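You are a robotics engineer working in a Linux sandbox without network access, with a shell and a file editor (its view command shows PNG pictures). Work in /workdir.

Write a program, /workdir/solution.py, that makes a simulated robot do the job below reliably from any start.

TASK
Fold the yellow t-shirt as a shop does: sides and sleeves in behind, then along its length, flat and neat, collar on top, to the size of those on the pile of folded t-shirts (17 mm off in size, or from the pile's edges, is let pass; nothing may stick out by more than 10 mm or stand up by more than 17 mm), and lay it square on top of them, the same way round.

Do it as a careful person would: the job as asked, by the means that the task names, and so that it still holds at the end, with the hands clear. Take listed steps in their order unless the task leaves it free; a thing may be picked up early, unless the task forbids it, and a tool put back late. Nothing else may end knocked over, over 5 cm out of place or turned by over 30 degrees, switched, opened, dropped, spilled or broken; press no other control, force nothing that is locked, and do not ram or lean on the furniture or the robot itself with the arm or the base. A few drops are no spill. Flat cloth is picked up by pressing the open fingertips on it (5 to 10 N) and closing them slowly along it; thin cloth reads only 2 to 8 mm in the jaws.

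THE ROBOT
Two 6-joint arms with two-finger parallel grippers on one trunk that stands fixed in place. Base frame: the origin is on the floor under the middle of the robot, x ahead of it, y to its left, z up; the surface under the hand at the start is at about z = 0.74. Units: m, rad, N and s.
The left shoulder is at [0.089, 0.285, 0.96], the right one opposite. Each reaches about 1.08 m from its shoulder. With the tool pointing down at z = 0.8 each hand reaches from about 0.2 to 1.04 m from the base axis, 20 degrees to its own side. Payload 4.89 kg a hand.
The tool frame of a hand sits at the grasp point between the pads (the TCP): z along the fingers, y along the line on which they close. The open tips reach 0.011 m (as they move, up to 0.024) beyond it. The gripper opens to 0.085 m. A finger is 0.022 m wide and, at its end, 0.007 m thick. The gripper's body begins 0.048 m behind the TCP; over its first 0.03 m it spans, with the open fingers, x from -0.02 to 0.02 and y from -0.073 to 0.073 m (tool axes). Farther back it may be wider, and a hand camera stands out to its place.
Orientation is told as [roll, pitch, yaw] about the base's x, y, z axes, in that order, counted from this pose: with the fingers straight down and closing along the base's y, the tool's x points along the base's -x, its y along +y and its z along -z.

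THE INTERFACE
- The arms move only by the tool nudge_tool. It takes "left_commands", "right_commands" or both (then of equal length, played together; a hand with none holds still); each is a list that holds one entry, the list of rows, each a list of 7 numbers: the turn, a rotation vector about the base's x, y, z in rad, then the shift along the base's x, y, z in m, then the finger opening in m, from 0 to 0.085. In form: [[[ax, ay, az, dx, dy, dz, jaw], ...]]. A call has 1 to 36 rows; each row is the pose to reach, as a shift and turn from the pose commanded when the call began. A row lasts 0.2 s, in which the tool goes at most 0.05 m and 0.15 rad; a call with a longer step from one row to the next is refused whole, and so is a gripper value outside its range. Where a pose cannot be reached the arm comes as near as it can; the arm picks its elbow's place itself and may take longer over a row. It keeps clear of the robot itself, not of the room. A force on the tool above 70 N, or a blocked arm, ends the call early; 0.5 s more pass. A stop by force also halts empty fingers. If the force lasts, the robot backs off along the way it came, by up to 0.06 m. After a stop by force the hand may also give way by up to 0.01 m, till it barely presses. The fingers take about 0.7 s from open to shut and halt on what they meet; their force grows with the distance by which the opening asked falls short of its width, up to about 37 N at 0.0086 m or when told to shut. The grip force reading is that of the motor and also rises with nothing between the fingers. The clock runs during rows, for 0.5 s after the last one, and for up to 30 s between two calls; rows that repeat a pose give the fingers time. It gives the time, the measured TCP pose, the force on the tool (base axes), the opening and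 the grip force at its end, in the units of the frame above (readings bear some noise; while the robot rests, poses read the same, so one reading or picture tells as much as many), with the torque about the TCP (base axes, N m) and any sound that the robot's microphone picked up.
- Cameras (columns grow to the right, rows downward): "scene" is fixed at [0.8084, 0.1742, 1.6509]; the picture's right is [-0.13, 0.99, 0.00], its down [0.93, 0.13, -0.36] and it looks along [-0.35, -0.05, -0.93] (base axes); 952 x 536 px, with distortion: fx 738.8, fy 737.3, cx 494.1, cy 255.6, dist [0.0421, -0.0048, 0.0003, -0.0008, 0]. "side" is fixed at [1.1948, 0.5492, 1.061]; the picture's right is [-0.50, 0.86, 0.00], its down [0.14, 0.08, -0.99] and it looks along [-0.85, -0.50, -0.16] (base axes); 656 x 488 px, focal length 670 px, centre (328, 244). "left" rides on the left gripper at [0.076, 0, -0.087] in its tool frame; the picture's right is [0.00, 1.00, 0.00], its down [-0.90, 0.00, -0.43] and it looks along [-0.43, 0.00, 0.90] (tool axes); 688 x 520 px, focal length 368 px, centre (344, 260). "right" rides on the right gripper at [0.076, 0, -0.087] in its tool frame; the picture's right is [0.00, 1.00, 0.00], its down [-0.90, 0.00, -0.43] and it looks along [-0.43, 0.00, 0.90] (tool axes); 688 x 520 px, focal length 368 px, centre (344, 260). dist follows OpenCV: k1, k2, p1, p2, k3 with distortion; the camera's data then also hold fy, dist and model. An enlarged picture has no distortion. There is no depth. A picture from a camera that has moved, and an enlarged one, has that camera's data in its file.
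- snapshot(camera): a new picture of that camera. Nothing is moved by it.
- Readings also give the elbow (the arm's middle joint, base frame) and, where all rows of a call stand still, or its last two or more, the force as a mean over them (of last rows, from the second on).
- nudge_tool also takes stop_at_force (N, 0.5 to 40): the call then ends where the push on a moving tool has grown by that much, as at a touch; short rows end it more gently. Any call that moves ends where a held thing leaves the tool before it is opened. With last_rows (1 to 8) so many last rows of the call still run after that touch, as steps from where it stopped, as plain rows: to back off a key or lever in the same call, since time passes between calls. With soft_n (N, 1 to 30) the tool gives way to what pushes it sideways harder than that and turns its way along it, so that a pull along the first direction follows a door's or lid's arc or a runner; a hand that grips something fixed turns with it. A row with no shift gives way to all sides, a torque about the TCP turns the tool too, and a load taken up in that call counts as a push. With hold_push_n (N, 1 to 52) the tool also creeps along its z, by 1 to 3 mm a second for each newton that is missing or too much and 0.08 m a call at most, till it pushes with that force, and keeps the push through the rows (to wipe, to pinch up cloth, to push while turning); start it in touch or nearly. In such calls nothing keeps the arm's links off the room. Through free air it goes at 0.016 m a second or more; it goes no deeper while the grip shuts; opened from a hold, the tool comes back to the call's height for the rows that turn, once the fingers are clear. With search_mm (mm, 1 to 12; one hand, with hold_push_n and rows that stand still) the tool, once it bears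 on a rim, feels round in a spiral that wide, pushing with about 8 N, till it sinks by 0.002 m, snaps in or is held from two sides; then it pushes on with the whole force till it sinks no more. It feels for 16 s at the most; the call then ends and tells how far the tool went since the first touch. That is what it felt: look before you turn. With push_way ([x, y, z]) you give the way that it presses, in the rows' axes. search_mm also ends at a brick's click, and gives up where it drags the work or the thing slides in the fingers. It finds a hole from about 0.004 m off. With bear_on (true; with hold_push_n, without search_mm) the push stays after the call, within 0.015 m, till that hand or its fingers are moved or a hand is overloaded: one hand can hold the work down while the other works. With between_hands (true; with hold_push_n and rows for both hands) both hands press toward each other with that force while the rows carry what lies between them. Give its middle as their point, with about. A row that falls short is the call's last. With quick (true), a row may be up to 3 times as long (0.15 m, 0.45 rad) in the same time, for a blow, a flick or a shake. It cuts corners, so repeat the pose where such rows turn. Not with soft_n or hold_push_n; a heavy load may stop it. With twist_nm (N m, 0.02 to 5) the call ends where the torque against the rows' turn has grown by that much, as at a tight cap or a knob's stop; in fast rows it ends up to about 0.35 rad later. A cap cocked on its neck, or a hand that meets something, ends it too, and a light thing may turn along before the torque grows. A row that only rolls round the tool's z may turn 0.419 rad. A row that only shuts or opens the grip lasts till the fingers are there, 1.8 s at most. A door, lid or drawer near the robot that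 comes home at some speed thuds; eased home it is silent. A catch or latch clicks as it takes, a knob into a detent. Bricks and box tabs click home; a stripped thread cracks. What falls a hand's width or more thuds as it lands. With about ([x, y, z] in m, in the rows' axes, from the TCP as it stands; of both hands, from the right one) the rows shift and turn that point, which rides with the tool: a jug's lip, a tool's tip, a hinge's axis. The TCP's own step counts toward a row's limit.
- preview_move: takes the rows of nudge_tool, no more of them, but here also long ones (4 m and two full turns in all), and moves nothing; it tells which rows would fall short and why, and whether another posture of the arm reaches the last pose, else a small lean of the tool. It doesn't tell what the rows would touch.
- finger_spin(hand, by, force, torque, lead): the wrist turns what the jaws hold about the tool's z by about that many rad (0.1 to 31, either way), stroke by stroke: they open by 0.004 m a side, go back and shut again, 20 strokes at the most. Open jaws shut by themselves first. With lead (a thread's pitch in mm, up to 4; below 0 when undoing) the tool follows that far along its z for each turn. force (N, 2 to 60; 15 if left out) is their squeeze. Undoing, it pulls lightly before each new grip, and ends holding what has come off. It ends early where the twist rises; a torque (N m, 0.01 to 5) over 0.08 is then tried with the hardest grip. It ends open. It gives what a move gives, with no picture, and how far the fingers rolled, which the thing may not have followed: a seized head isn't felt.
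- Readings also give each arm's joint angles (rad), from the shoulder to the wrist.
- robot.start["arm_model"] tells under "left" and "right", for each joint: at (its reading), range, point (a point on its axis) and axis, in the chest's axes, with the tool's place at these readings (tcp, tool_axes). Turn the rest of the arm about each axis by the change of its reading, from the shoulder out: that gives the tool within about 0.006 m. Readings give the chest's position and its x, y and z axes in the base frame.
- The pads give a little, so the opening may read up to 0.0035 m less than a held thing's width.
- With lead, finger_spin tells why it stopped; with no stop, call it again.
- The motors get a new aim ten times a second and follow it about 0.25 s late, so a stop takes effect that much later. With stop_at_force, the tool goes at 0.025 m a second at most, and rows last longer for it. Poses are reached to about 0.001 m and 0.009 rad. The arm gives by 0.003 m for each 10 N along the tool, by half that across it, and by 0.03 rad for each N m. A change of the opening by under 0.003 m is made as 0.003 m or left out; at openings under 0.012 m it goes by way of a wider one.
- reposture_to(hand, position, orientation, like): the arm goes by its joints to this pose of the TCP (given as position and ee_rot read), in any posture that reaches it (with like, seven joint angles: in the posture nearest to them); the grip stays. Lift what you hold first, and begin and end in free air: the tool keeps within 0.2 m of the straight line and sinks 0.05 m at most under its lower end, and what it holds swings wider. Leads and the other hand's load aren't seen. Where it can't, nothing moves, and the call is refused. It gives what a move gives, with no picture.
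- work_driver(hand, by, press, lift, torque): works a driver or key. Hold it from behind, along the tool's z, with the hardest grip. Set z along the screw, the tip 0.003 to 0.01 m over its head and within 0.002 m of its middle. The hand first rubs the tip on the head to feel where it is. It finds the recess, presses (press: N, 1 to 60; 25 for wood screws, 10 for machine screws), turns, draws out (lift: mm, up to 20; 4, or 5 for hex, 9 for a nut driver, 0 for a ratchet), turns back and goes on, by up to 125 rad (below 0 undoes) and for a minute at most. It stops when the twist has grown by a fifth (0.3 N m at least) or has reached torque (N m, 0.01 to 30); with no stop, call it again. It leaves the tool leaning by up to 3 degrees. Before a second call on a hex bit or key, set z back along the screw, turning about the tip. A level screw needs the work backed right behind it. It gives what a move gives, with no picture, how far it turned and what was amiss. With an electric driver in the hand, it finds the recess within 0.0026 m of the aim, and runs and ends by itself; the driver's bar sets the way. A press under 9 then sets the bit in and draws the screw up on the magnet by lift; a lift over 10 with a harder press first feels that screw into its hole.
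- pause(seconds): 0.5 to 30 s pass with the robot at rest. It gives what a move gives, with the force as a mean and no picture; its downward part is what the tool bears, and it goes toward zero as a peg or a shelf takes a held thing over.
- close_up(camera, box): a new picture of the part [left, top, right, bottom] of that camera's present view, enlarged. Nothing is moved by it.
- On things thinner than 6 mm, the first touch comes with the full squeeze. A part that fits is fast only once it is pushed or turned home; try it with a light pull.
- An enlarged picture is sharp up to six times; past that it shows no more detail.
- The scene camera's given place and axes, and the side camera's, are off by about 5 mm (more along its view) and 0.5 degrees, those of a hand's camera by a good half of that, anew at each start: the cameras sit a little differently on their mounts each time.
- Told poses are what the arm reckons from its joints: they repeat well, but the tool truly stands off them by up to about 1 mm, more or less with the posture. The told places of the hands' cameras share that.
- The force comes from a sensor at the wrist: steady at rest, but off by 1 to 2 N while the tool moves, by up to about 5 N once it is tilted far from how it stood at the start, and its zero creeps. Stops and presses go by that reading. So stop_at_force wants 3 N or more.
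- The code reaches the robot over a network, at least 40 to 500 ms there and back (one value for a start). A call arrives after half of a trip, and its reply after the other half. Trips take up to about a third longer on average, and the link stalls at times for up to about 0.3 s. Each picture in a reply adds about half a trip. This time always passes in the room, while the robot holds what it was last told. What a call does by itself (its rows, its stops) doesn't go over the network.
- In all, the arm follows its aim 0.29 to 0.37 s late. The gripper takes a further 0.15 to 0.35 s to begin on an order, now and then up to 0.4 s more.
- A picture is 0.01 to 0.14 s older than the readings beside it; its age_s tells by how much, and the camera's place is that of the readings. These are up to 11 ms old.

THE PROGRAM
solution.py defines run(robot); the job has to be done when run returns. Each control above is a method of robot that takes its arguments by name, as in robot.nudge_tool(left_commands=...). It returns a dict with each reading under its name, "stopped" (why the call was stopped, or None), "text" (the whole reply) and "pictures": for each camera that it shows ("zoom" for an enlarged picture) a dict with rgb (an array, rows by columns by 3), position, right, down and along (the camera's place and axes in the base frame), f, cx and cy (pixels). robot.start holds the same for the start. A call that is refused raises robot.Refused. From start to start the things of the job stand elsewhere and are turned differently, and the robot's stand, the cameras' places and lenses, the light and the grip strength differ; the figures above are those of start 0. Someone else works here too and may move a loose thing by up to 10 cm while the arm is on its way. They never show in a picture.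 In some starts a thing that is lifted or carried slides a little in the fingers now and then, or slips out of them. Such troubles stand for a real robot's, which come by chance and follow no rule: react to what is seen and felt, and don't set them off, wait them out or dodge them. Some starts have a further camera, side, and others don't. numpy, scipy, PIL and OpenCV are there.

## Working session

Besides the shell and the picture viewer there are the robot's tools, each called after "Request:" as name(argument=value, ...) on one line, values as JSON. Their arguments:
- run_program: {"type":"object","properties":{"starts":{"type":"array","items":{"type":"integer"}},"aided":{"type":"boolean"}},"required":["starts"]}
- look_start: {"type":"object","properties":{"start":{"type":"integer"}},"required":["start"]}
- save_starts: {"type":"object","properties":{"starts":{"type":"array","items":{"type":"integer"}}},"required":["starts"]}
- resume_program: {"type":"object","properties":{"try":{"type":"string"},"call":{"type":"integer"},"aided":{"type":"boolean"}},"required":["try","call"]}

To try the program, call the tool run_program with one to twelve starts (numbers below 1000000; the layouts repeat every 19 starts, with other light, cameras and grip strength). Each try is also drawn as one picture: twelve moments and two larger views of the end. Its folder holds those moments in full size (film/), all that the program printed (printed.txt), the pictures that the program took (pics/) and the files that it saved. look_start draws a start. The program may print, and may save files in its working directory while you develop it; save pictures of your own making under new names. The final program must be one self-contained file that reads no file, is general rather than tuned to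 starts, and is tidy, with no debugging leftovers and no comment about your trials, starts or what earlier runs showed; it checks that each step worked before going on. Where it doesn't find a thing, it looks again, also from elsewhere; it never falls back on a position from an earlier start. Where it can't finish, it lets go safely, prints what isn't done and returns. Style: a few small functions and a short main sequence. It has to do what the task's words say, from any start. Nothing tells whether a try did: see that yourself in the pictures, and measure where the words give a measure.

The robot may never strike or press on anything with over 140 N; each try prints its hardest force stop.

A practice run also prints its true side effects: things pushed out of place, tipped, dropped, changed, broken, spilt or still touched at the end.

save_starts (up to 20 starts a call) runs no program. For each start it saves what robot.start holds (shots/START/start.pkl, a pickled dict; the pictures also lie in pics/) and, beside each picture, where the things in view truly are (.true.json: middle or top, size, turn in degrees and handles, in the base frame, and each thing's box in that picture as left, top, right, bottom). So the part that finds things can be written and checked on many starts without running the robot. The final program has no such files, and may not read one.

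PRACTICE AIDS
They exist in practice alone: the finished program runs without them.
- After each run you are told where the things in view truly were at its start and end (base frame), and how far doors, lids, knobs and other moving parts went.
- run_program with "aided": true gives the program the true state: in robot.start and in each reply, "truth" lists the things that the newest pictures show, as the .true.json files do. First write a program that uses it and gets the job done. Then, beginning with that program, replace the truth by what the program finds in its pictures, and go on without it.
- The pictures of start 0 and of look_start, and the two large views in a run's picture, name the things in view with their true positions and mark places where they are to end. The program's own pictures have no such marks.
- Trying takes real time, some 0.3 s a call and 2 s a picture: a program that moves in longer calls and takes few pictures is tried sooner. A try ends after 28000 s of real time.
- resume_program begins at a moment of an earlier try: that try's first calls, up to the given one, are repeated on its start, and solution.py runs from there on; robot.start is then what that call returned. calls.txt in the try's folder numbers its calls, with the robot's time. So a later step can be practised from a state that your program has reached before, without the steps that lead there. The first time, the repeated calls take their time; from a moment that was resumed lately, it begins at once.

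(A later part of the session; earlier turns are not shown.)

```bash
cd /workdir; cat tools/hooks.py; cat tools/exp.py; cat solution.py; cat tools/mock3.py
```

```text
import sys,time,os,re,json; sys.path.insert(0,'/workdir')
import numpy as np, cv2, main
from main import *
def say(*a):
    with open('log.txt','a') as f: print(*a,file=f)
main.print=lambda *a:say('   PRINT',*a)
def start_no(): return int(re.findall(r'start(\d+)',os.getcwd())[-1])
def start_data(i=None):
    import pickle
    return pickle.load(open(f'/workdir/shots/{(start_no() if i is None else i)%19}/start.pkl','rb'))
def saved_table(i=None):
    s=start_data(i); return Table([s['pictures'][c] for c in ('scene','left','right')])
S=SimpleNamespace(n=0,k=0,truth={},t0=time.time(),arms=None)
def keep(r):
    for t in (r.get('truth') or []): S.truth[t['name']]=t
def truth(name):
    for n,t in S.truth.items():
        if name in n: return t
def caller():
    f=sys._getframe(2); out=[]
    while f and len(out)<6:
        n=f.f_code.co_name
        if n not in('play','move','picture','<lambda>','call','run','<genexpr>','<listcomp>','<module>','wrapped') and not n.startswith('_'): out.append(n)
        f=f.f_back
    return '<'.join(out[:3])
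class Logged:
    def __init__(s,r):
        s.r=r; s.start=r.start; s.Refused=r.Refused; keep(r.start); say('begin',time.ctime())
    def __getattr__(s,name):
        def call(**kw):
            r=getattr(s.r,name)(**kw); S.n+=1; keep(r); t=truth('yellow')
            if name=='nudge_tool':
                say(f"[{S.n} t={r.get('clock')} w={time.time()-S.t0:.0f}] {caller()}",*[f"| {h[0]} {r[h+'_position']} F{r[h+'_force']} j{r[h+'_gripper_width']}" for h in HANDS if h+'_commands' in kw],(r.get('stopped') or '')[:110])
            else: say(f'[{S.n}] {name}',kw,caller())
            if t and name!='nudge_tool': say('      K',t.get('own_corners'),'n',t.get('neck'),'top',t['top_z'],'open',t.get('lies_open'),'c',t.get('centre'))
            return r
        return call
def save(name,rgb):
    S.k+=1; cv2.imwrite(f'top{S.k:02d}_{name}.png',rgb[...,::-1])
def px(grid,z):
    a=(z-grid[0,0]); return int(round(dot(a,grid[0,1]-grid[0,0])/abs(grid[0,1]-grid[0,0])**2)),int(round(dot(a,grid[1,0]-grid[0,0])/abs(grid[1,0]-grid[0,0])**2))
def wrap(owner,name,after=None,before=None):
    f=getattr(owner,name)
    def wrapped(*a,**k):
        if before: before(*a,**k)
        r=f(*a,**k)
        if after: after(r,*a,**k)
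        return r
    setattr(owner,name,wrapped)
def _shirt(r,s,view,grid,patch,before=None):
    im=view.copy()
    for q,m in list(zip(s.neck+s.up*PATTERN.points,s.met))[::3]: cv2.circle(im,px(grid,q),2,(0,255,0) if m>.5 else (255,0,0),-1)
    cv2.putText(im,'%d %s'%(s.match,'%.1f'%s.unevenness()),(90,1070),0,1.3,(0,255,255),2)
    save('shirt',im[380:,40:720])
    say('   SHIRT area %.3f up %s score %.0f uneven %.2f collar %.2f at %s dir %.0f'%(patch.area,s.face_up,s.match,s.unevenness(),s.collar.match,np.round(S.arms.table.local(s.centre),2),np.degrees(np.angle(np.conj(s.up/S.arms.table.along)))))
wrap(Shirt,'__init__',_shirt)
def _seen(r,*a,**k): S.view,S.grid=r[:2]
wrap(main,'see_yellow',_seen)
def _arms(r,s,*a): S.arms=s
wrap(Arms,'__init__',_arms)
def _plan(arms,plan):
    t=arms.table; say('   PLAN cost %.2f end %s forward %.0f grips'%(plan.cost,np.round(t.local(plan.end),3),np.degrees(np.angle(np.conj(plan.forward/t.along)))),{h:(complex(np.round(t.local(plane(q)),3)),q[3:6].round(2).tolist()) for h,q in plan.grips.items()})
wrap(main,'lay_out',before=_plan)
def _slide(arms,place,along,goal,turn,level): say('   SLIDE',np.round(arms.table.local(place),2),np.round(arms.table.local(goal),2),round(turn,2))
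wrap(main,'slide',before=_slide)
def _pinch(arms,grips,out): say('   PINCH',{h:(complex(np.round(arms.table.local(plane(q)),3)),'lean %.2f'%length(q[4:6])) for h,q in grips.items()})
wrap(main,'pinch',before=_pinch)
def _pile(p,arms): S.pile=p; say('   PILE',np.round(p.centre,3),'local',np.round(arms.table.local(p.centre),3),'yaw %.1f size %.3f %.3f h %.3f'%(np.degrees(np.angle(p.up/1j)),p.length,p.width,p.height))
wrap(main,'see_pile',_pile)
def show_box(b,name,other=None):
    c=b if other is None else other
    g=c.centre+c.up*np.add.outer(np.arange(1,-1,-1/250),1j*np.arange(1,-1,-1/250))*(0.24 if b.length>0.3 else 0.16)
    rows,cols=(((g-S.grid[0,0])/(e-S.grid[0,0])).real.astype(np.float32) for e in (S.grid[1,0],S.grid[0,1]))
    im=cv2.remap(S.view,cols,rows,cv2.INTER_CUBIC)
    for x,col in ((b,(0,255,0)),(other,(255,0,0))):
        if x is not None: cv2.polylines(im,[np.array([px(g,x.place(a*x.length/2+1j*k*x.width/2)) for a,k in ((1,1),(1,-1),(-1,-1),(-1,1))])],True,col,1)
    t=truth('yellow'); top=t['top_z'] if t else 0
    cv2.putText(im,'%.0fx%.0f out %.0f top %.0f'%(1000*b.length,1000*b.width,1000*b.sticks_out(),1000*(top-.74)),(5,490),0,0.9,(0,0,255),2)
    save(name,im); say('   BOX',name,'%.3f x %.3f'%(b.length,b.width),'extent',np.round([b.outline.real.min(),b.outline.imag.min(),b.outline.imag.max()],3),'top %.3f'%top,'local',np.round(S.arms.table.local(b.centre),3))
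wrap(main,'fold_sides',lambda r,*a:show_box(r,'strip'))
wrap(main,'fold_length',lambda r,*a:show_box(r,'bundle'))
def marks(name,b):
    t=truth('yellow')
    if not t: return
    P=np.array(t['own_corners']+[t['neck']]); z=(plane(P)-b.centre)/b.up
    say('   MARKS',name,*['%s(%.0f,%.0f,%.0f)'%(n,1000*w.real,1000*w.imag,1000*(h-.74)) for n,w,h in zip('hem hem cuff cuff neck'.split(),z,P[:,2])])
def _topview(r,pictures,grid,height): S.last=(r,grid)
wrap(main,'top_view',_topview)
def _relief(r,*a): S.relief=r
wrap(main,'relief',_relief)
def _stacked(b,arms,p):
    S.view,S.grid=S.last; show_box(b,'onpile',p)
    im=cv2.applyColorMap(np.clip((S.relief-p.height)/.06*255,0,255).astype(np.uint8),cv2.COLORMAP_JET)*b.patch.filled[...,None]; cv2.circle(im,px(S.grid,b.peak),6,(255,255,255),2)
    cv2.putText(im,'peak %.0f level %.0f'%(1000*b.height,1000*b.level),(85,390),0,.7,(255,255,255),2); save('relief',im[80:400,80:400,::-1])
    say('   RESULT off',np.round(1000*(b.centre-p.centre)/p.up,1),'turn %.1f'%np.degrees(np.angle(b.up/p.up)),'misfit %.0f'%(1000*misfit(b,p)),'peak %.0f at %s level %.0f'%(1000*b.height,np.round(1000*(b.peak-b.centre)/b.up),1000*b.level)); marks('onpile',b)
wrap(main,'see_stacked',_stacked)
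def _lined(b,*a): show_box(b,'lined'); marks('lined',b)
wrap(main,'line_up',_lined)
def _tow(r,arms,b,p,*a): side_at(arms.robot,p.centre,0.79,0.17,'landed')
wrap(main,'tow',_tow)
def _mis(r,b,p):
    if sys._getframe(2).f_code.co_name!='_stacked': side_at(S.arms.robot,p.centre,0.79,0.17,'end')
wrap(main,'misfit',_mis)
def why(arms,paths,start=None):
    rows=timed(start or arms.aim,paths); B={}; out={}
    for h in HANDS:
        span,roll,B[h]=posture(h,rows[h])
        out[h]=dict(span=span.max().round(3),roll=abs(roll).max().round(2),wall=(TABLE_DEPTH-arms.table.local(plane(B[h])).imag-RADII).min().round(3),table=((B[h][:,5:,2]-RADII[5:]).min()-TABLE_Z).round(3))
    ap=length(B['left'][:,:,None]-B['right'][:,None])-RADII[:,None]-RADII
    return {h:{k:float(v) for k,v in o.items()} for h,o in out.items()},float(ap.min().round(3)),[int(i) for i in np.unravel_index(ap.argmin(),ap.shape)]
def _easiest(r,arms,options):
    if r is None:
        rest={h:rest_pose(arms,h) for h in HANDS}; say('   NO OPTION of',len(options))
        for o in sorted(options,key=lambda o:o[0])[:4]: say('   WHY',list(o[1]),why(arms,{h:p[1:] for h,p in o[1].items()},{**rest,**{h:p[0] for h,p in o[1].items()}}))
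wrap(main,'easiest',_easiest)
_move=Arms.move
def move(s,paths,*a,**k):
    try: return _move(s,paths,*a,**k)
    except Setback as e:
        if 'no room' in str(e): say('   NOROOM',caller(),why(s,paths),'from',{h:s.aim[h].round(2).tolist() for h in HANDS},'now %.3f'%clearance(s.pose,s.table),'to',{h:p[-1].round(2).tolist() for h,p in paths.items()})
        raise
Arms.move=move
main.watch=lambda arms,place,name:side_at(arms.robot,place,0.79,0.17,name)
def side_at(robot,place,z,size=0.22,name='side'):
    p=robot.start['pictures'].get('side')
    if p is None: return
    c,r=project(p,space(np.array([place]),z)); w=p['f']*size/length(space(place,z)-p['position']); H,W=p['rgb'].shape[:2]
    box=[int(np.clip(c[0]-w,0,W-20)),int(np.clip(r[0]-w*.75,0,H-20)),int(np.clip(c[0]+w,20,W)),int(np.clip(r[0]+w*.75,20,H))]
    try: save('v'+name,robot.close_up(camera='side',box=box)['pictures']['zoom']['rgb'])
    except robot.Refused as e: say('refused',e)
def sweep(pictures,grid,low,high,step=0.0015,win=7):
    hs=np.arange(low,high,step); score=[]
    for h in hs:
        V=[]
        for p in pictures:
            g=cv2.remap(p['rgb'].astype(np.float32).sum(2),*project(p,space(grid,TABLE_Z+h)),cv2.INTER_LINEAR)
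            g=cv2.GaussianBlur(g,(0,0),0.8)-cv2.GaussianBlur(g,(0,0),3); V.append(g/np.sqrt(cv2.GaussianBlur(g*g,(0,0),win/2)+0.3))
        score.append(cv2.GaussianBlur(sum(a*b for a,b in zip(V,V[1:])),(0,0),win/2))
    score=np.array(score); return hs[score.argmax(0)],score.max(0)/(len(pictures)-1)
def parts(rows,table):
    out={}; balls={}
    for h in HANDS:
        span,roll,balls[h]=posture(h,rows[h]); wrist=balls[h][:,WRIST]
        ob=np.hypot(np.maximum(0,wrist[...,0]-BEAM_FRONT),np.maximum(0,wrist[...,2]-BEAM_TOP))
        d=dict(reach=10*(ARM_SPAN+.006-span),near=span-LEAST_SPAN,roll=.3*(3-abs(roll)),wall=(TABLE_DEPTH-table.local(plane(balls[h])).imag-RADII).min(1),
               table=(balls[h][:,5:,2]-RADII[5:]).min(1)-TABLE_Z+.01,beam=(np.minimum(ob,abs(plane(wrist)-MAST)-.03)-RADII[WRIST]).min(1),
               shoulder=(length(wrist[:,:,None]-balls[h][:,None,SHOULDER])-RADII[WRIST][:,None]-RADII[SHOULDER]).min((1,2)),axis=abs(plane(wrist[:,8])-BASE[h])-.18)
        out.update({h[0]+'.'+k:v for k,v in d.items()})
    out['arms']=(length(balls['left'][:,:,None]-balls['right'][:,None])-RADII[:,None]-RADII).min((1,2))
    return ' '.join('%s %.3f@%.1f'%(k,v.min(),v.argmin()/len(v)) for k,v in out.items() if v.min()<.02)
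from hooks import *
def top(arms,name=''):
    arms.robot.snapshot(camera='side'); t=truth('yellow'); say('   TOP',name,round(1000*(t['top_z']-.74)))
def marks(name,b):
    t=truth('yellow'); P=np.array(t['own_corners']+[t['neck']]); z=(plane(P)-b.centre)/b.up
    say('   MARKS',name,*['%s(%.0f,%.0f,%.0f)'%(n,1000*w.real,1000*w.imag,1000*(h-.74)) for n,w,h in zip('hem hem cuff cuff neck'.split(),z,P[:,2])])
def look(arms,up,h,name,other=None):
    b=Box(main.see_yellow(arms,h)[2],up); show_box(b,name,other); marks(name,b); return b
def result(arms,pile,name='onpile'):
    b=Box(main.see_yellow(arms,pile.height+.022)[2],pile.up); main.misfit(b,pile); marks(name,b); main.watch(arms,pile.centre,name); return b
def resume(robot):
    robot=Logged(robot); arms=Arms(robot,saved_table()); return arms
def piles(name):
    say('   PILES',name,[(n.split()[1],t.get('centre'),t.get('turn_deg',t.get('turn'))) for n,t in S.truth.items() if 'folded' in n])
def tow(arms,bundle,pile,climb,bite=.04,scoop=.5,ahead_=.025,speed=.045,lean=lambda s:.1+s,pat=True,balance=-.015,peek=None):
    main.SCOOP=scoop
    hand = nearest_hand(pile.centre)
    side = 1j * np.sign(dot(1j * pile.up, arms.table.along))
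    heading, way = bundle.up * side, pile.up * side
    end, options = pile.place(balance + (bundle.width / 2 - ahead_) * side), []
    for ahead in (1j * heading, -1j * heading):
        closing = main.scooping_rows(hand, bundle.edge_toward(side, balance), heading, ahead, bite)
        c = [pose(end - short * way, height, closing[0][3] + np.angle(way / heading), -lean(short) * way) for short, height in climb]
        options.append((0, {hand: closing + [moved(closing[-1], 0.02 * heading, 0.015)] + c}))
    path = main.easiest(arms, options)[1][hand]
    main.pinch(arms, {hand: path[0]}, {hand: path[1:len(closing)]})
    if peek:
        arms.move({hand: path[len(closing):-peek]}, speed); main.watch(arms,plane(arms.aim[hand]),'mid'); arms.move({hand: path[-peek:]}, speed)
    else: arms.move({hand: path[len(closing):]}, speed)
    main.watch(arms,pile.centre,'down')
    let_go(arms, {hand: 0.02 * way}); main.watch(arms, pile.centre, "landed"); top(arms,'landed')
    if pat: main.pat(arms, end + 0.005 * way, pile.up, pile.height + 0.006, 0.05)
def cached(robot):
    import pickle
    arms=resume(robot); st=start_no(); pile=pickle.load(open(f'/tmp/pile{st}.pkl','rb')); f=f'/tmp/bundle{st}.pkl'
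    if not os.path.exists(f): pickle.dump(look(arms,pile.up,.018,'before'),open(f,'wb'))
    return arms,pile,pickle.load(open(f,'rb'))
def scoop_rows(hand,edge,outward,ahead,bite,high,gap=.012,drift=0.):
    rows=[]
    ops=np.r_[np.linspace(bite+gap,.013,6),.0105,.009]
    for k,opening in enumerate(ops):
        jaw=opening*(opening>.012); tilt=np.arcsin(high/(opening+.007))
        closing, fingers = space(-outward * np.cos(tilt), np.sin(tilt)), space(-outward * np.sin(tilt), -np.cos(tilt))
        tip = space(edge - (bite+drift*k/7) * outward, high - 0.002) + fingertip_shortfall(opening) * fingers - opening / 2 * closing
        rows.append(pose(plane(tip), tip[2], yaw_of(hand, edge, ahead), -tilt * outward, jaw))
    return rows
def tow2(arms,bundle,pile,climb,bite=.022,high=.008,ahead_=.012,speed=.045,lean=lambda s:.1+s,pat=True,at=0.,balance=-.015,peek=None,drift=0.):
    hand = nearest_hand(pile.centre)
    side = 1j * np.sign(dot(1j * pile.up, arms.table.along))
    heading, way = bundle.up * side, pile.up * side
    pull=pile.up*unit(.13*side+at-balance)
    end, options = pile.place(at + (bundle.width / 2 - ahead_) * side), []
    for ahead in (1j * heading, -1j * heading):
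        closing = scoop_rows(hand, bundle.edge_toward(side, at), heading, ahead, bite,high,drift=drift)
        c = [pose(end - short * pull, height, closing[0][3] + np.angle(way / heading), -lean(short) * way) for short, height in climb]
        options.append((0, {hand: closing + [moved(closing[-1], 0.02 * heading, 0.015)] + c}))
    path = main.easiest(arms, options)[1][hand]
    main.pinch(arms, {hand: path[0]}, {hand: path[1:len(closing)]})
    if peek:
        arms.move({hand: path[len(closing):-peek]}, speed); main.watch(arms,plane(arms.aim[hand]),'mid'); arms.move({hand: path[-peek:]}, speed)
    else: arms.move({hand: path[len(closing):]}, speed)
    main.watch(arms,pile.centre,'down')
    let_go(arms, {hand: 0.02 * way}); main.watch(arms, pile.centre, "landed"); top(arms,'landed')
    if pat: main.pat(arms, end - 0.01 * way, pile.up, pile.height + 0.006, 0.05)
def stroke(arms,place,along,shift,level,opening=.05,push=3):
    hand=nearest_hand(place); pads=1j*along*np.sign(dot(1j*along,place-BASE[hand]))
    q=main.resting(hand,place,pads,level,opening); main.press(arms,hand,moved(q,rise=-.004),push)
    arms.move({hand:[moved(arms.aim[hand],shift)]},.006,hold_push_n=push)
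    arms.move({hand:[moved(arms.aim[hand],rise=.07)]},.02)
def tow3(arms,bundle,centre,up,climb,ahead_=.008,speed=.045,lean=lambda s:.1+s,peek=None,bite=.022):
    """fold-edge tow; ends with bundle at centre, collar toward up"""
    hand = nearest_hand(centre); heading, way = -bundle.up, -up
    end, options = centre+way*(bundle.length/2-ahead_), []
    for ahead in (1j * heading, -1j * heading):
        closing = scoop_rows(hand, bundle.edge_toward(-1), heading, ahead, bite,.008)
        c = [pose(end - short * way, height, closing[0][3] + np.angle(way / heading), -lean(short) * way) for short, height in climb]
        options.append((0, {hand: closing + [moved(closing[-1], 0.02 * heading, 0.015)] + c}))
    path = main.easiest(arms, options)[1][hand]
    main.pinch(arms, {hand: path[0]}, {hand: path[1:len(closing)]})
    if peek:
        arms.move({hand: path[len(closing):-peek]}, speed); main.watch(arms,plane(arms.aim[hand])-.05*way,'mid'); arms.move({hand: path[-peek:]}, speed)
    else: arms.move({hand: path[len(closing):]}, speed)
    let_go(arms, {hand: 0.02 * way}); top(arms,'landed')
def onpile(arms,pile,up,name='onpile'):
    b=Box(main.see_yellow(arms,pile.height+.022)[2],up); main.misfit(b,pile); marks(name,b); main.watch(arms,pile.centre,name); piles(name); return b
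def tow4(arms,bundle,pile,climb,at,out,pull,speed=.045,lean=lambda s:.1+s,peek=None,bite=.022,ahead_=.008,turn=0.):
    """general straight tow: ray from local point `at` toward local direction `out`; pull = local direction (side>0 = toward far side)"""
    hand = nearest_hand(pile.centre); sg=np.sign(dot(1j * pile.up, arms.table.along))
    at,out,pull=(mirrored(z,sg) for z in (at,out,pull))
    edge=bundle.edge_toward(out,at); heading=bundle.up*out; pull=pile.up*pull
    end, options = pile.place((edge-bundle.centre)/bundle.up-ahead_*out), []
    for ahead in (1j * heading, -1j * heading):
        closing = scoop_rows(hand, edge, heading, ahead, bite,.008)
        c = [pose(end - short * pull, height, closing[0][3] + np.angle(pile.up/bundle.up)+turn*min(1,short/.05), -lean(short) * pull) for short, height in climb]
        options.append((0, {hand: closing + [moved(closing[-1], 0.02 * pull, 0.015)] + c}))
    path = main.easiest(arms, options)[1][hand]
    main.pinch(arms, {hand: path[0]}, {hand: path[1:len(closing)]})
    if peek:
        arms.move({hand: path[len(closing):-peek]}, speed); main.watch(arms,plane(arms.aim[hand])-.07*pull,'mid'); arms.move({hand: path[-peek:]}, speed)
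    else: arms.move({hand: path[len(closing):]}, speed)
    let_go(arms, {hand: 0.02 * pull}); top(arms,'landed')
import sys; sys.path.insert(0,'/workdir/tools')
from hooks import *
def piles(name):
    say('   PILES',name,[(n.split()[1],t.get('centre'),t.get('yaw')) for n,t in S.truth.items() if 'folded' in n])
def run(robot):
    robot=Logged(robot); arms=Arms(robot, Table([robot.start["pictures"][c] for c in ("scene", *HANDS)])); table=arms.table
    pile=main.see_pile(arms); piles('start')
    shirt=main.see_shirt(arms)
    if table.local(shirt.points).real.max()>.3: main.slide(arms,shirt.centre,shirt.up,table.place(.17+.3j),0.,.004)
    force=(4,7,10)[start_no()%3]
    side=1j*pile.up*np.sign(dot(1j*pile.up,table.along))
    shift=-.22*unit(side+table.along)
    hand,path=main.press(arms,pile.centre-.02*side,pile.up,pile.height-.002,.08,3,shift)
    say('force',force)
    arms.move({hand:path},.02,hold_push_n=force)
    arms.move({hand: [moved(arms.aim[hand], rise=0.08)]}, 0.02)
    near=main.see_pile(arms); piles('near')
    side=1j*near.up*np.sign(dot(1j*near.up,table.along)); home=1j*pile.up*np.sign(dot(1j*pile.up,table.along))
    options=[]
    for h in HANDS:
        path=[]
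        for c,s,back in ((near.centre,side,.035),(near.centre,side,0),(pile.centre,home,0)):
            place=c-(near.width/2+back)*s
            path.append(pose(place-.0135*.56*s*-1,.004,yaw_of(h,place,-s),.6*s,OPEN))
        options.append((0,{h:path}))
    (hand,path),=main.easiest(arms,options)[1].items()
    travel(arms,{hand:moved(path[0],rise=.11)})
    arms.move({hand:path},[.03,.01,.02])
    arms.move({hand:[moved(path[-1],-.03*home),moved(path[-1],-.03*home,.1)]},.03)
    main.see_pile(arms); piles('back')
    travel(arms,{})
"""dry run with a synthetic cloth: python3 tools/mock3.py START..."""
import sys,os,pickle,glob,json,time; sys.path[:0]=['/workdir/tools','/workdir']
import numpy as np, cv2
from mock2 import Mock,R0
import solution, hooks; from hooks import *
G=np.add.outer(np.arange(-0.1,1.4,0.001),1j*np.arange(-1,1,0.001))
def look(im,z): return cv2.remap(im,((z.imag+1)*1000).astype(np.float32),((z.real+0.1)*1000).astype(np.float32),cv2.INTER_NEAREST)
def poly(z): return cv2.fillPoly(np.zeros(G.shape,np.uint8),[np.c_[(z.imag+1)*1000,(z.real+.1)*1000].round().astype(np.int32)],1)
half=np.array([z for _,z in HALF_OUTLINE]); OUT=np.r_[half,np.conj(half[::-1])]
W=SimpleNamespace()
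def flat(neck,up,face): W.mask=poly(neck+up*OUT); W.face=face; W.print=neck-0.15*up; W.h=0.003; W.heap=None
class M(Mock):
    def snapshot(s,camera):
        if camera not in HANDS: return dict(s.st)
        R=s.R[camera]; pos=s.p[camera]+R@[0.076,0,-0.087]
        p=dict(position=pos,right=R@[0,1,0],down=R@[-.9026,0,-.4305],along=R@[-.4305,0,.9026],f=368,cx=344,cy=260)
        c,r=np.meshgrid(np.arange(688),np.arange(520)); d=p['along']+((c-344)/368)[...,None]*p['right']+((r-260)/368)[...,None]*p['down']
        hit=lambda h:plane(pos+d*((TABLE_Z+h-pos[2])/np.minimum(d[...,2],-1e-3))[...,None])
        im=np.full((520,688,3),(190,185,175),np.uint8)
        z=hit(0.033); on=look(W.pile,z)>0; im[on]=(60,90,170); im[on&(abs(z-W.pc)<0.03)]=(200,60,60)
        z=hit(W.h); on=look(W.mask,z)>0; im[on]=(220,170,40)
        if W.face: im[on&(abs(z-W.print)<0.03)]=(30,60,160)
        p['rgb']=im; return dict(s.st,pictures={camera:p})
def laid(r,arms,plan):
    if plan.body is None:
        k=np.argmin([abs(plane(q)-W.cuff) for q in plan.grips.values()]); sg=SIDE[list(plan.grips)[k]]
        cuff=plan.end+sg*0.25*plan.turned
        for side in (1,-1):
            a,b=mirrored(CUFF_TOP,side),mirrored(HEM_CORNER,-side)
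            up=-sg*plan.turned/unit(b-a); neck=cuff-up*a
            if dot(neck-plan.end,plan.forward)<0: break
        flat(neck,up,side*W.sg>0); W.mask*=(dot(G-plan.end,plan.forward)<0.02)
    else: flat(plan.end+0.085*plan.forward,plan.forward,not W.face)
def planned(r,arms,edges,crease,square,*a): W.crease=crease
def slid(r,arms,place,along,goal,turn,level): W.mask=look(W.mask,(G-goal)*np.exp(-1j*turn)+place); W.print=goal+(W.print-place)*np.exp(1j*turn); W.heap=W.heap and (W.heap[0],goal+(W.heap[1]-place)*np.exp(1j*turn),W.heap[2]); W.cuff=goal+(W.cuff-place)*np.exp(1j*turn)
wrap(main,'plan_fold',planned); wrap(main,'slide',slid)
def folded(r,arms,plan):
    crease,square=W.crease,plan[3]
    if W.mask.sum()<76000: crease=crease+.03*square
    if len(plan[1])==1 and not W.__dict__.pop('half',0): W.half=1; W.mask=W.mask*((dot(G-crease,square)<0)|(abs(G-plane(list(plan[1].values())[0][0]))>0.17)).astype(np.uint8)
    else:
        keep=dot(G-crease,square)<0; W.mask=(W.mask|look(W.mask,G-2*dot(G-crease,square)*square))*keep.astype(np.uint8)
        if W.mask.sum()<60000: W.face=True; W.print=G[W.mask>0].mean()
def stacked(r,arms,bundle,pile,*a,**k): W.mask=look(W.mask,(G-pile.centre)/pile.up*bundle.up+bundle.centre); W.h=.05; W.print=pile.centre
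wrap(main,'lay_out',laid); wrap(main,'fold',folded); wrap(main,'tow',stacked)
for st in map(int,sys.argv[1:]):
    d=f'/tmp/runs/999_start{st}'; os.makedirs(d,exist_ok=True); os.chdir(d); os.system('rm -f *'); S.k=S.n=0; np.random.seed(st); W.sg=1 if st%38<19 else -1
    seen=pickle.load(open(f'/workdir/runs/025_start{st%19}/seen.pkl','rb')); P=seen['pile']; W.pile=poly(P.points); W.pc=P.centre
    W.mask=poly(seen['shirt'][2].points); W.face=False; W.h=0.003; W.print=0; W.heap=None
    m=M(st,[]); t=time.time()
    real=main.see_shirt; first=[1]
    def see(arms,before=None):
        r=real(arms,before)
        if first:
            first.clear(); seen['shirt'][2].tree=cKDTree(space(seen['shirt'][2].points)); r=Shirt(*seen['shirt']); a,b=max(combinations(r.corners(),2),key=lambda ab:abs(ab[0][0]-ab[1][0])+ab[0][2]+ab[1][2]); W.cuff=min((a[0],b[0]),key=lambda z:S.arms.table.local(z).real)
            return r
        return r
    main.see_shirt=see; solution.run(m); main.see_shirt=real
    print('=====',st,'clock',m.st['clock'],'cpu %.0f'%(time.time()-t),flush=True); os.system(r'grep -v "^\[" log.txt | grep -v "   K " | grep -v "^begin\|WHY" | uniq -c | cut -c5- | sed "s/{.neck.*//" | cut -c1-170 | head -60')
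```

```bash
cd /workdir; cat tools/grid.py tools/sl.sh; cat tools/piles.json | head -c 1500; echo; ls runs/037*; ls runs/040_start8 runs/039_start6 runs/039_start9 | grep top | tr '\n' ' '
```

```text
import sys,glob,cv2,numpy as np,os
H=int(sys.argv[1]); rows=[]
for d in sorted(glob.glob('runs/'+sys.argv[2]),key=lambda d:(d.split('_')[0],int(d.split('start')[1]))):
    ims=[]
    for f in sorted(f for p in (sys.argv[3] if len(sys.argv)>3 else 'top*.png').split(',') for f in glob.glob(d+'/'+p)):
        im=cv2.imread(f); im=cv2.resize(im,(int(im.shape[1]*H/im.shape[0]),H),interpolation=cv2.INTER_AREA)
        cv2.putText(im,d[5:].replace('_start','s')+' '+os.path.basename(f)[:-4].replace('top',''),(4,14),0,0.45,(0,0,255),1); ims.append(im)
    n=int(sys.argv[4]) if len(sys.argv)>4 else 99
    rows+=[np.hstack(ims[i:i+n]) for i in range(0,len(ims),n)]
W=max(r.shape[1] for r in rows)
cv2.imwrite('viz/a.jpg',np.vstack([np.pad(r,((0,0),(0,W-r.shape[1]),(0,0))) for r in rows]),[1,88])
cd /workdir; for d in runs/$1; do echo "== $d"; grep -v "^\[\|   K \|^begin\|WHY\|NO OPTION\|${2:-XXXX}" $d/log.txt | uniq | cut -c4-${3:-140} | sed 's/ grips .*//'; done
{"2": [0.839, 0.322, -120], "3": [0.971, 0.313, -145], "4": [0.916, 0.231, -125], "5": [0.92, -0.391, 153], "6": [0.953, -0.186, -172], "7": [0.919, -0.339, -162], "8": [0.971, -0.524, 167], "9": [0.931, -0.453, -164], "10": [0.926, 0.241, -121], "12": [0.954, 0.264, -117], "13": [0.952, 0.238, -153], "18": [0.912, -0.534, -180], "0": [0.931, 0.26, -137], "1": [0.946, 0.327, -128], "11": [0.923, 0.245, -149], "15": [0.882, 0.325, -151]}
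calls.txt
film
film.png
log.txt
pics
printed.txt
solution.py
top01_lined.png
top02_vmid.png
top03_onpile.png
top04_vonpile.png
top05_onpile.png
top06_vonpile.png
top01_shirt.png top02_shirt.png top03_shirt.png top04_shirt.png top05_shirt.png top06_shirt.png top07_shirt.png top08_strip.png top01_shirt.png top02_shirt.png top03_shirt.png top04_shirt.png top05_shirt.png top06_shirt.png top07_shirt.png top08_shirt.png top09_shirt.png top10_shirt.png top11_shirt.png top12_shirt.png top13_shirt.png top14_shirt.png top15_shirt.png top16_shirt.png top17_shirt.png top18_shirt.png top19_strip.png top01_shirt.png top02_shirt.png top03_shirt.png top04_shirt.png top05_shirt.png top06_shirt.png top07_shirt.png top08_shirt.png top09_shirt.png top10_shirt.png 
```

```bash
cd /workdir; cat runs/037_start2/solution.py 2>/dev/null | head -40; cat tools/piles.py; cat /tmp/feasT.py | head -40
```

```text
import sys; sys.path.insert(0,'/workdir/tools')
from exp import *
import pickle
def run(robot):
    arms,pile,b=cached(robot)
    up=1j*pile.up*-np.sign(dot(1j*pile.up,arms.table.along))
    main.slide(arms,b.place(-.015),b.up,pile.centre+(.31-.015)*up,np.angle(up/b.up),.01)
    b=look(arms,up,.018,'lined'); pickle.dump(b,open('/tmp/bundle2b.pkl','wb')); say('RESUME AT',S.n)
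    tow3(arms,b,pile.centre,up,[(.24,.08),(.2,.11),(.14,.128),(.06,.128),(.026,.105),(.008,.08),(0,.058)],peek=4)
    b=onpile(arms,pile,up)
    main.slide(arms,b.place(-.015),b.up,pile.place(-.015),np.angle(pile.up/b.up),pile.height+.012)
    b=onpile(arms,pile,pile.up)
import sys,glob,json,pickle,re; sys.path[:0]=['/workdir/tools','/workdir']
from main import *
def pile_truth(i):
    out={}
    for f in glob.glob(f'/workdir/shots/{i}/pics/*.true.json'):
        for t in json.load(open(f))['things']: out[t['name']]=t
    return out
if __name__=='__main__':
  for i in range(19):
    s=pickle.load(open(f'shots/{i}/start.pkl','rb')); T=Table([s['pictures'][c] for c in ('scene','left','right')])
    t=pile_truth(i); b=t.get('folded blue t-shirt'); y=t['yellow t-shirt']
    lb={h:np.round(T.local(BASE[h]),2) for h in HANDS}
    if not b: print(i,'no pile',lb,list(t)); continue
    c=complex(*b['centre'][:2]); up=1j*np.exp(1j*np.radians(b['yaw'])); up*=np.sign(dot(up,T.back))
    h=min(HANDS,key=lambda h:abs(c-BASE[h]))
    print(i,lb,'pile',np.round(T.local(c),3),'turn %.0f'%np.degrees(np.angle(up/T.back)),h,'centre %.2f collar %.2f fold %.2f'%tuple(abs(c+k*up-BASE[h]) for k in (0,.115,-.115)),'angle to arm %.0f'%np.degrees(np.angle(up/(c-BASE[h]))),'other %.2f'%abs(c-BASE[OTHER[h]]),'heap',np.round(T.local(complex(*y['centre'][:2])),2))
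import sys,pickle,time; sys.path[:0]=['/workdir/tools','/workdir']
import hooks; from hooks import *
from mock2 import Mock
from piles import pile_truth
PJ=json.load(open('/workdir/tools/piles.json'))
for i in range(19):
    T=saved_table(i); b=pile_truth(i).get('folded blue t-shirt')
    x,y,yaw=PJ[str(i)] if str(i) in PJ else (*b['centre'][:2],b['yaw'])
    c=complex(x,y); up=1j*np.exp(1j*np.radians(yaw)); up*=np.sign(dot(up,T.back))
    pile=SimpleNamespace(centre=c,up=up,place=lambda z:c+up*z); w=plan_tow(T,pile); h=nearest_hand(c)
    edge=pile.place(w.start+w.spot+.09*w.side); out=up*w.side
    r=scooping_rows(h,edge,out,1j*out,.022); end=pile.place(w.spot+.082*w.side)
    e=within_reach(h,pose(end,.058,r[0][3],-.1*up*w.pull))[0]
    print(i,h,'pile',np.round(T.local(c),2),'start',np.round(T.local(pile.place(w.start)),2),'dist %.2f'%abs(edge-BASE[h]),'lean pads %.2f'%abs(dot(plane(r[0][4:6]),up)),'span %.3f'%posture(h,r)[0].max(),'end dist %.2f lean %.2f'%(abs(end-BASE[h]),length(e[4:6])), 'collar dist %.2f'%abs(pile.place(.075+.07*w.side)-BASE[h]))
```

```bash
cd /workdir; python3 - <<'E'
import cv2,numpy as np,glob
fs=['runs/040_start8/top05_shirt.png','runs/040_start8/top06_shirt.png','runs/040_start8/top07_shirt.png','runs/040_start8/top08_strip.png','runs/037_start2/top01_lined.png','runs/037_start2/top02_vmid.png','runs/037_start2/top03_onpile.png','runs/037_start2/top04_vonpile.png']
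ims=[cv2.resize(cv2.imread(f),(400,400),interpolation=cv2.INTER_AREA) for f in fs]
cv2.imwrite('viz/a.jpg',np.vstack([np.hstack(ims[:4]),np.hstack(ims[4:])]),[1,88])
E
cat runs/037_start2/log.txt | cut -c1-190 | grep -v "   K " | head -40
```

```text
begin Sat Dec 26 10:02:21 2026
   SLIDE (0.34+0.22j) (0.35+0.24j) -1.54
[1 t=270.7 w=4] travel<press<slide | l [0.6746, 0.0655, 0.8191] F[-0.1, 0.1, -0.3] j0.0813 | r [0.4072, -0.6562, 1.0846] F[0.0, -0.2, 0.2] j0.0852 
[2 t=274.2 w=34] press<slide | l [0.675, 0.0655, 0.7603] F[-0.3, 0.2, 0.9] j0.0852 stopped in row 7 (left hand): the force on the tool changed by as much as was asked; the commanded pose now
[3 t=277.2 w=105] slide | l [0.6905, 0.0656, 0.7603] F[-0.7, -0.2, 4.0] j0.0796 
[4 t=278.9 w=127] slide | l [0.6899, 0.0662, 0.8383] F[-0.3, 0.3, -0.8] j0.0792 
[5 t=283.4 w=131] travel<survey<see_yellow | l [0.4068, 0.6567, 1.0839] F[-0.1, 0.2, -0.4] j0.0852 | r [0.6332, -0.0522, 1.1635] F[-0.6, 0.6, -0.2] j0.0852 
[6] snapshot {'camera': 'right'} survey<see_yellow<look
[7 t=285.2 w=134] travel<survey<see_yellow | l [0.4067, 0.6567, 1.0839] F[-0.1, -0.1, -0.3] j0.0852 | r [0.6253, -0.0615, 1.1637] F[0.5, 0.0, 0.2] j0.0852 
[8] snapshot {'camera': 'right'} survey<see_yellow<look
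[9 t=290.2 w=141] travel<look_down_on<see_yellow | l [0.7076, 0.0405, 1.1041] F[-0.7, 0.5, -0.6] j0.0852 | r [0.4072, -0.6553, 1.0848] F[0.4, 0.2, -0.4] j0.0852 
[10] snapshot {'camera': 'left'} look_down_on<see_yellow<look
   BOX lined 0.215 x 0.184 extent [-0.109 -0.093  0.1  ] top 0.785 local (0.335+0.241j)
   MARKS lined hem(68,44,11) hem(58,-10,13) cuff(11,32,17) cuff(-52,20,13) neck(96,6,2)
RESUME AT 10
   PINCH {'left': ((0.433+0.21j), 'lean 0.20')}
[11 t=293.6 w=145] travel<pinch<tow3 | l [0.7311, 0.1451, 0.8755] F[-1.0, -0.5, -0.2] j0.0335 | r [0.4065, -0.6566, 1.0845] F[0.3, -0.4, 0.0] j0.0852 
[12 t=295.4 w=157] pinch<tow3 | l [0.7316, 0.1451, 0.7668] F[-1.8, -0.4, 2.5] j0.0335 
[13 t=298.2 w=207] pinch<tow3 | l [0.7297, 0.1398, 0.767] F[-2.7, -2.3, 5.6] j0.0036 
[14 t=300.9 w=255] tow3 | l [0.8186, 0.2926, 0.8915] F[-1.6, -1.0, -1.2] j0.0036 
[15] close_up {'camera': 'side', 'box': [67, 263, 312, 446]} side_at<tow3
[16 t=302.6 w=290] tow3 | l [0.8853, 0.4113, 0.8231] F[-0.8, -0.7, -0.1] j0.0036 
[17 t=305.1 w=326] let_go<tow3 | l [0.8852, 0.4112, 0.8236] F[-0.7, 0.0, -0.3] j0.0196 
[18 t=306.7 w=347] let_go<tow3 | l [0.8967, 0.4324, 0.9131] F[-0.9, 0.0, -0.9] j0.0196 
[19] snapshot {'camera': 'side'} top<tow3
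   TOP landed 86
[20 t=311.5 w=353] travel<survey<see_yellow | l [0.4076, 0.6563, 1.0845] F[-0.3, 0.1, -0.2] j0.0848 | r [0.6334, -0.0541, 1.1638] F[-0.3, 0.1, -0.9] j0.0852 
[21] snapshot {'camera': 'right'} survey<see_yellow<onpile
[22 t=314.2 w=356] travel<survey<see_yellow | l [0.4064, 0.6572, 1.0847] F[-0.5, 0.1, -0.4] j0.0848 | r [0.6251, -0.0611, 1.164] F[0.2, -1.2, 0.2] j0.0852 
[23] snapshot {'camera': 'right'} survey<see_yellow<onpile
[24 t=318.3 w=361] travel<look_down_on<see_yellow | l [0.8352, 0.3234, 1.1045] F[-0.5, 0.2, -0.5] j0.0848 | r [0.4067, -0.6558, 1.0841] F[-0.1, -0.3, -0.6] j0.0852 
[25] snapshot {'camera': 'left'} look_down_on<see_yellow<onpile
   BOX onpile 0.214 x 0.186 extent [-0.109 -0.095  0.103] top 0.826 local (0.64+0.153j)
   RESULT off (up,side) mm (-2.7+3.8j) turn -91.0 misfit 206
   MARKS onpile hem(80,46,51) hem(66,-13,53) cuff(17,29,58) cuff(-47,19,58) neck(97,5,44)
[26] close_up {'camera': 'side', 'box': [1, 267, 241, 447]} side_at<onpile
   PILES onpile [('blue', [0.839, 0.323, 0.771], None), ('green', [0.855, 0.324, 0.75], None)]
   SLIDE (0.65+0.15j) (0.63+0.14j) 1.59
[27 t=321.3 w=366] travel<press<slide | l [0.842, 0.3412, 0.8566] F[-0.5, 0.5, -0.6] j0.082 | r [0.4072, -0.6554, 1.0844] F[-0.5, 0.0, -0.2] j0.0852 
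[28 t=324.7 w=395] press<slide | l [0.8427, 0.3412, 0.8019] F[-0.7, 0.4, 2.6] j0.0796 stopped in row 7 (left hand): the force on the tool changed by as much as was asked; the commanded pose [ WARN:0@0.078] global loadsave.cpp:275 findDecoder imread_('runs/040_start8/top08_strip.png'): can't open/read file: check file path/integrity
Traceback (most recent call last):
  File "<stdin>", line 3, in <module>
cv2.error: OpenCV(4.12.0) /io/opencv/modules/imgproc/src/resize.cpp:4208: error: (-215:Assertion failed) !ssize.empty() in function 'resize'
```

View /workdir/viz/a.jpg

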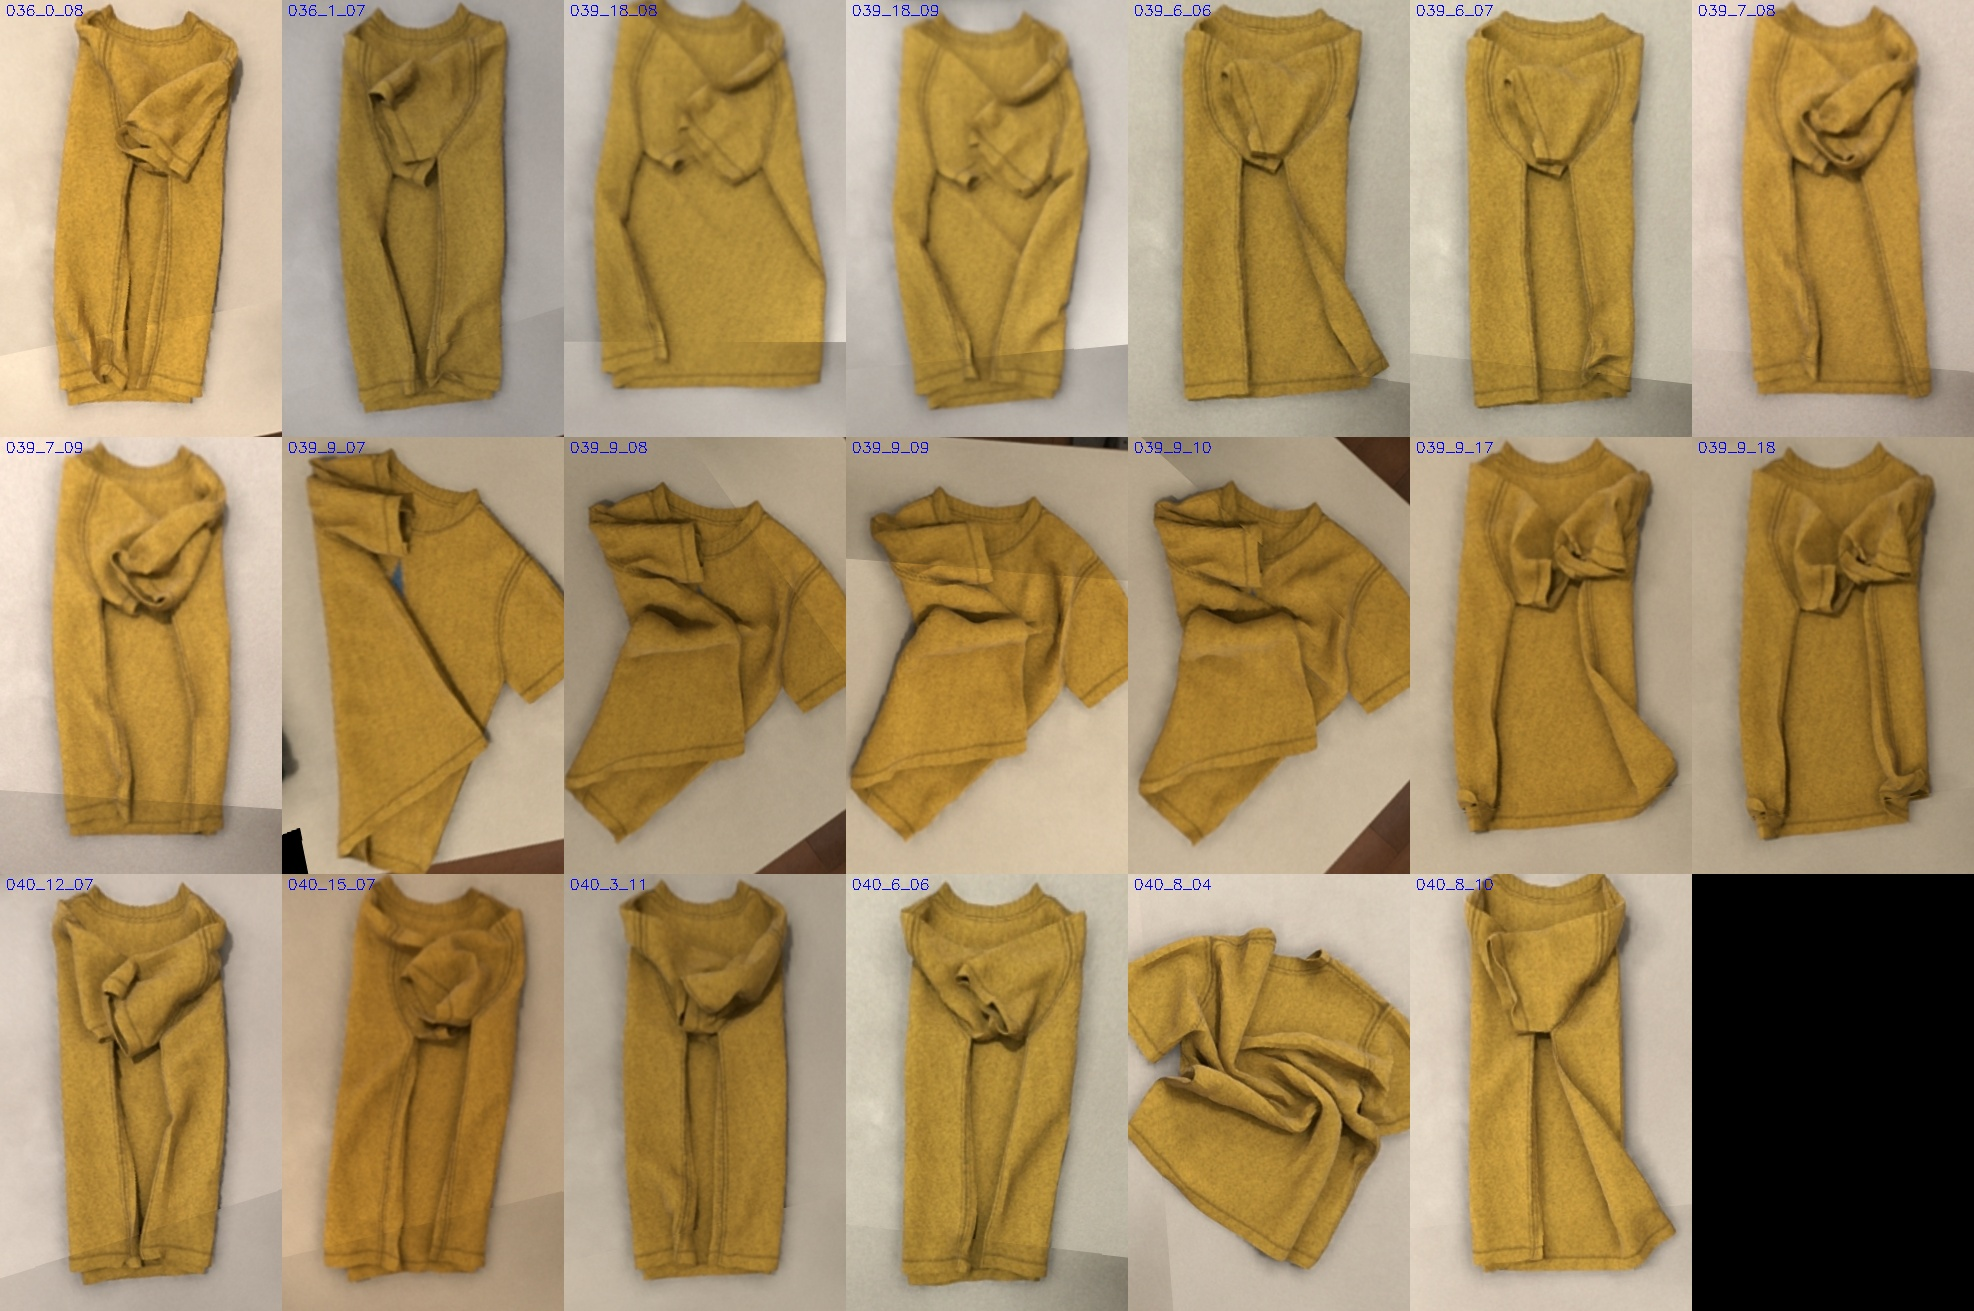

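```bash
cd /workdir; cat > /tmp/mont.py <<'E'
import cv2,numpy as np,glob,sys
# usage: mont.py size ncol spec...   spec = run_start:NN,NN
S,n=int(sys.argv[1]),int(sys.argv[2]); ims=[]
for spec in sys.argv[3:]:
    r,ks=spec.split(':'); r=r.replace('_','_start')
    for k in ks.split(','):
        for f in sorted(glob.glob(f'/workdir/runs/{r}/top{int(k):02d}_*.png' if k.isdigit() else f'/workdir/runs/{r}/top*{k}*.png')):
            im=cv2.imread(f); s=S/max(im.shape[:2]); im=cv2.resize(im,None,fx=s,fy=s,interpolation=cv2.INTER_AREA)
            im=np.pad(im,((0,S-im.shape[0]),(0,S-im.shape[1]),(0,0))); cv2.putText(im,r.replace('_start','s')+' '+f.split('/top')[-1][:-4],(4,14),0,.45,(0,0,255),1); ims.append(im)
while len(ims)%n: ims.append(np.zeros((S,S,3),np.uint8))
cv2.imwrite('/workdir/viz/a.jpg',np.vstack([np.hstack(ims[i:i+n]) for i in range(0,len(ims),n)]),[1,85])
E
cp /tmp/mont.py tools/mont.py; python3 tools/mont.py 330 6 040_6:4,5,6 040_8:8,9,10 040_15:5,6,7 040_3:9,10,11 040_12:5,6,7 039_6:4,5,6; for s in 6 8 15 3 12; do echo == $s; grep "PINCH" runs/040_start$s/log.txt | tail -8 | cut -c1-120; done
```

```text
== 6
   PINCH {'left': ((0.337+0.045j), 'lean 0.05'), 'right': ((0.291+0.27j), 'lean 0.05')}
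   PINCH {'left': ((0.523+0.158j), 'lean 0.05'), 'right': ((0.354+0.453j), 'lean 0.05')}
   PINCH {'left': ((0.12+0.128j), 'lean 0.05'), 'right': ((0.196+0.464j), 'lean 0.05')}
   PINCH {'left': ((0.355+0.06j), 'lean 0.05'), 'right': ((0.103+0.136j), 'lean 0.05')}
   PINCH {'right': ((0.389+0.48j), 'lean 0.05'), 'left': ((0.129+0.438j), 'lean 0.05')}
   PINCH {'left': ((0.492+0.2j), 'lean 0.05'), 'right': ((0.497+0.341j), 'lean 0.45')}
   PINCH {'right': ((0.566+0.387j), 'lean 0.20')}
== 8
   PINCH {'left': ((0.355+0.158j), 'lean 0.61'), 'right': ((0.326+0.385j), 'lean 0.05')}
   PINCH {'left': ((0.181+0.231j), 'lean 0.34'), 'right': ((0.452+0.44j), 'lean 0.05')}
   PINCH {'left': ((0.064+0.086j), 'lean 0.07'), 'right': ((0.413+0.296j), 'lean 0.05')}
   PINCH {'left': ((0.058+0.027j), 'lean 0.05'), 'right': ((0.377+0.409j), 'lean 0.05')}
   PINCH {'left': ((0.386+0.068j), 'lean 0.32'), 'right': ((0.167+0.322j), 'lean 0.05')}
   PINCH {'right': ((0.383+0.054j), 'lean 0.05'), 'left': ((0.122+0.087j), 'lean 0.05')}
   PINCH {'right': ((0.341+0.481j), 'lean 0.05')}
== 15
   PINCH {'left': ((0.39+0.029j), 'lean 0.06'), 'right': ((0.243+0.202j), 'lean 0.06')}
   PINCH {'left': ((0.137+0.148j), 'lean 0.05'), 'right': ((0.276+0.461j), 'lean 0.05')}
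   PINCH {'left': ((0.48+0.107j), 'lean 0.05'), 'right': ((0.405+0.444j), 'lean 0.09')}
   PINCH {'left': ((0.098+0.11j), 'lean 0.05'), 'right': ((0.112+0.457j), 'lean 0.05')}
   PINCH {'left': ((0.421+0.077j), 'lean 0.05'), 'right': ((0.149+0.069j), 'lean 0.05')}
   PINCH {'right': ((0.291+0.484j), 'lean 0.05'), 'left': ((0.084+0.344j), 'lean 0.44')}
== 3
   PINCH {'left': ((0.479+0.12j), 'lean 0.05'), 'right': ((0.387+0.454j), 'lean 0.19')}
   PINCH {'left': ((0.088+0.083j), 'lean 0.05'), 'right': ((0.066+0.423j), 'lean 0.05')}
   PINCH {'left': ((0.476+0.129j), 'lean 0.05'), 'right': ((0.388+0.458j), 'lean 0.24')}
   PINCH {'left': ((0.102+0.097j), 'lean 0.05'), 'right': ((0.057+0.436j), 'lean 0.05')}
   PINCH {'left': ((0.48+0.121j), 'lean 0.05'), 'right': ((0.391+0.453j), 'lean 0.27')}
   PINCH {'left': ((0.098+0.095j), 'lean 0.05'), 'right': ((0.055+0.434j), 'lean 0.05')}
   PINCH {'left': ((0.41+0.072j), 'lean 0.05'), 'right': ((0.158+0.063j), 'lean 0.05')}
   PINCH {'left': ((0.304+0.48j), 'lean 0.55'), 'right': ((0.077+0.358j), 'lean 0.25')}
== 12
   PINCH {'left': ((0.482+0.13j), 'lean 0.05'), 'right': ((0.389+0.442j), 'lean 0.24')}
   PINCH {'left': ((0.027+0.142j), 'lean 0.05'), 'right': ((0.155+0.462j), 'lean 0.05')}
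   PINCH {'left': ((0.418+0.055j), 'lean 0.05'), 'right': ((0.162+0.037j), 'lean 0.05')}
   PINCH {'left': ((0.293+0.462j), 'lean 0.63'), 'right': ((0.081+0.334j), 'lean 0.25')}
   PINCH {'left': ((0.489+0.243j), 'lean 0.25'), 'right': ((0.423+0.365j), 'lean 0.37')}
   PINCH {'left': ((0.546+0.345j), 'lean 0.42')}
   PINCH {'left': ((0.541+0.351j), 'lean 0.41')}
   PINCH {'left': ((0.536+0.351j), 'lean 0.38')}
```

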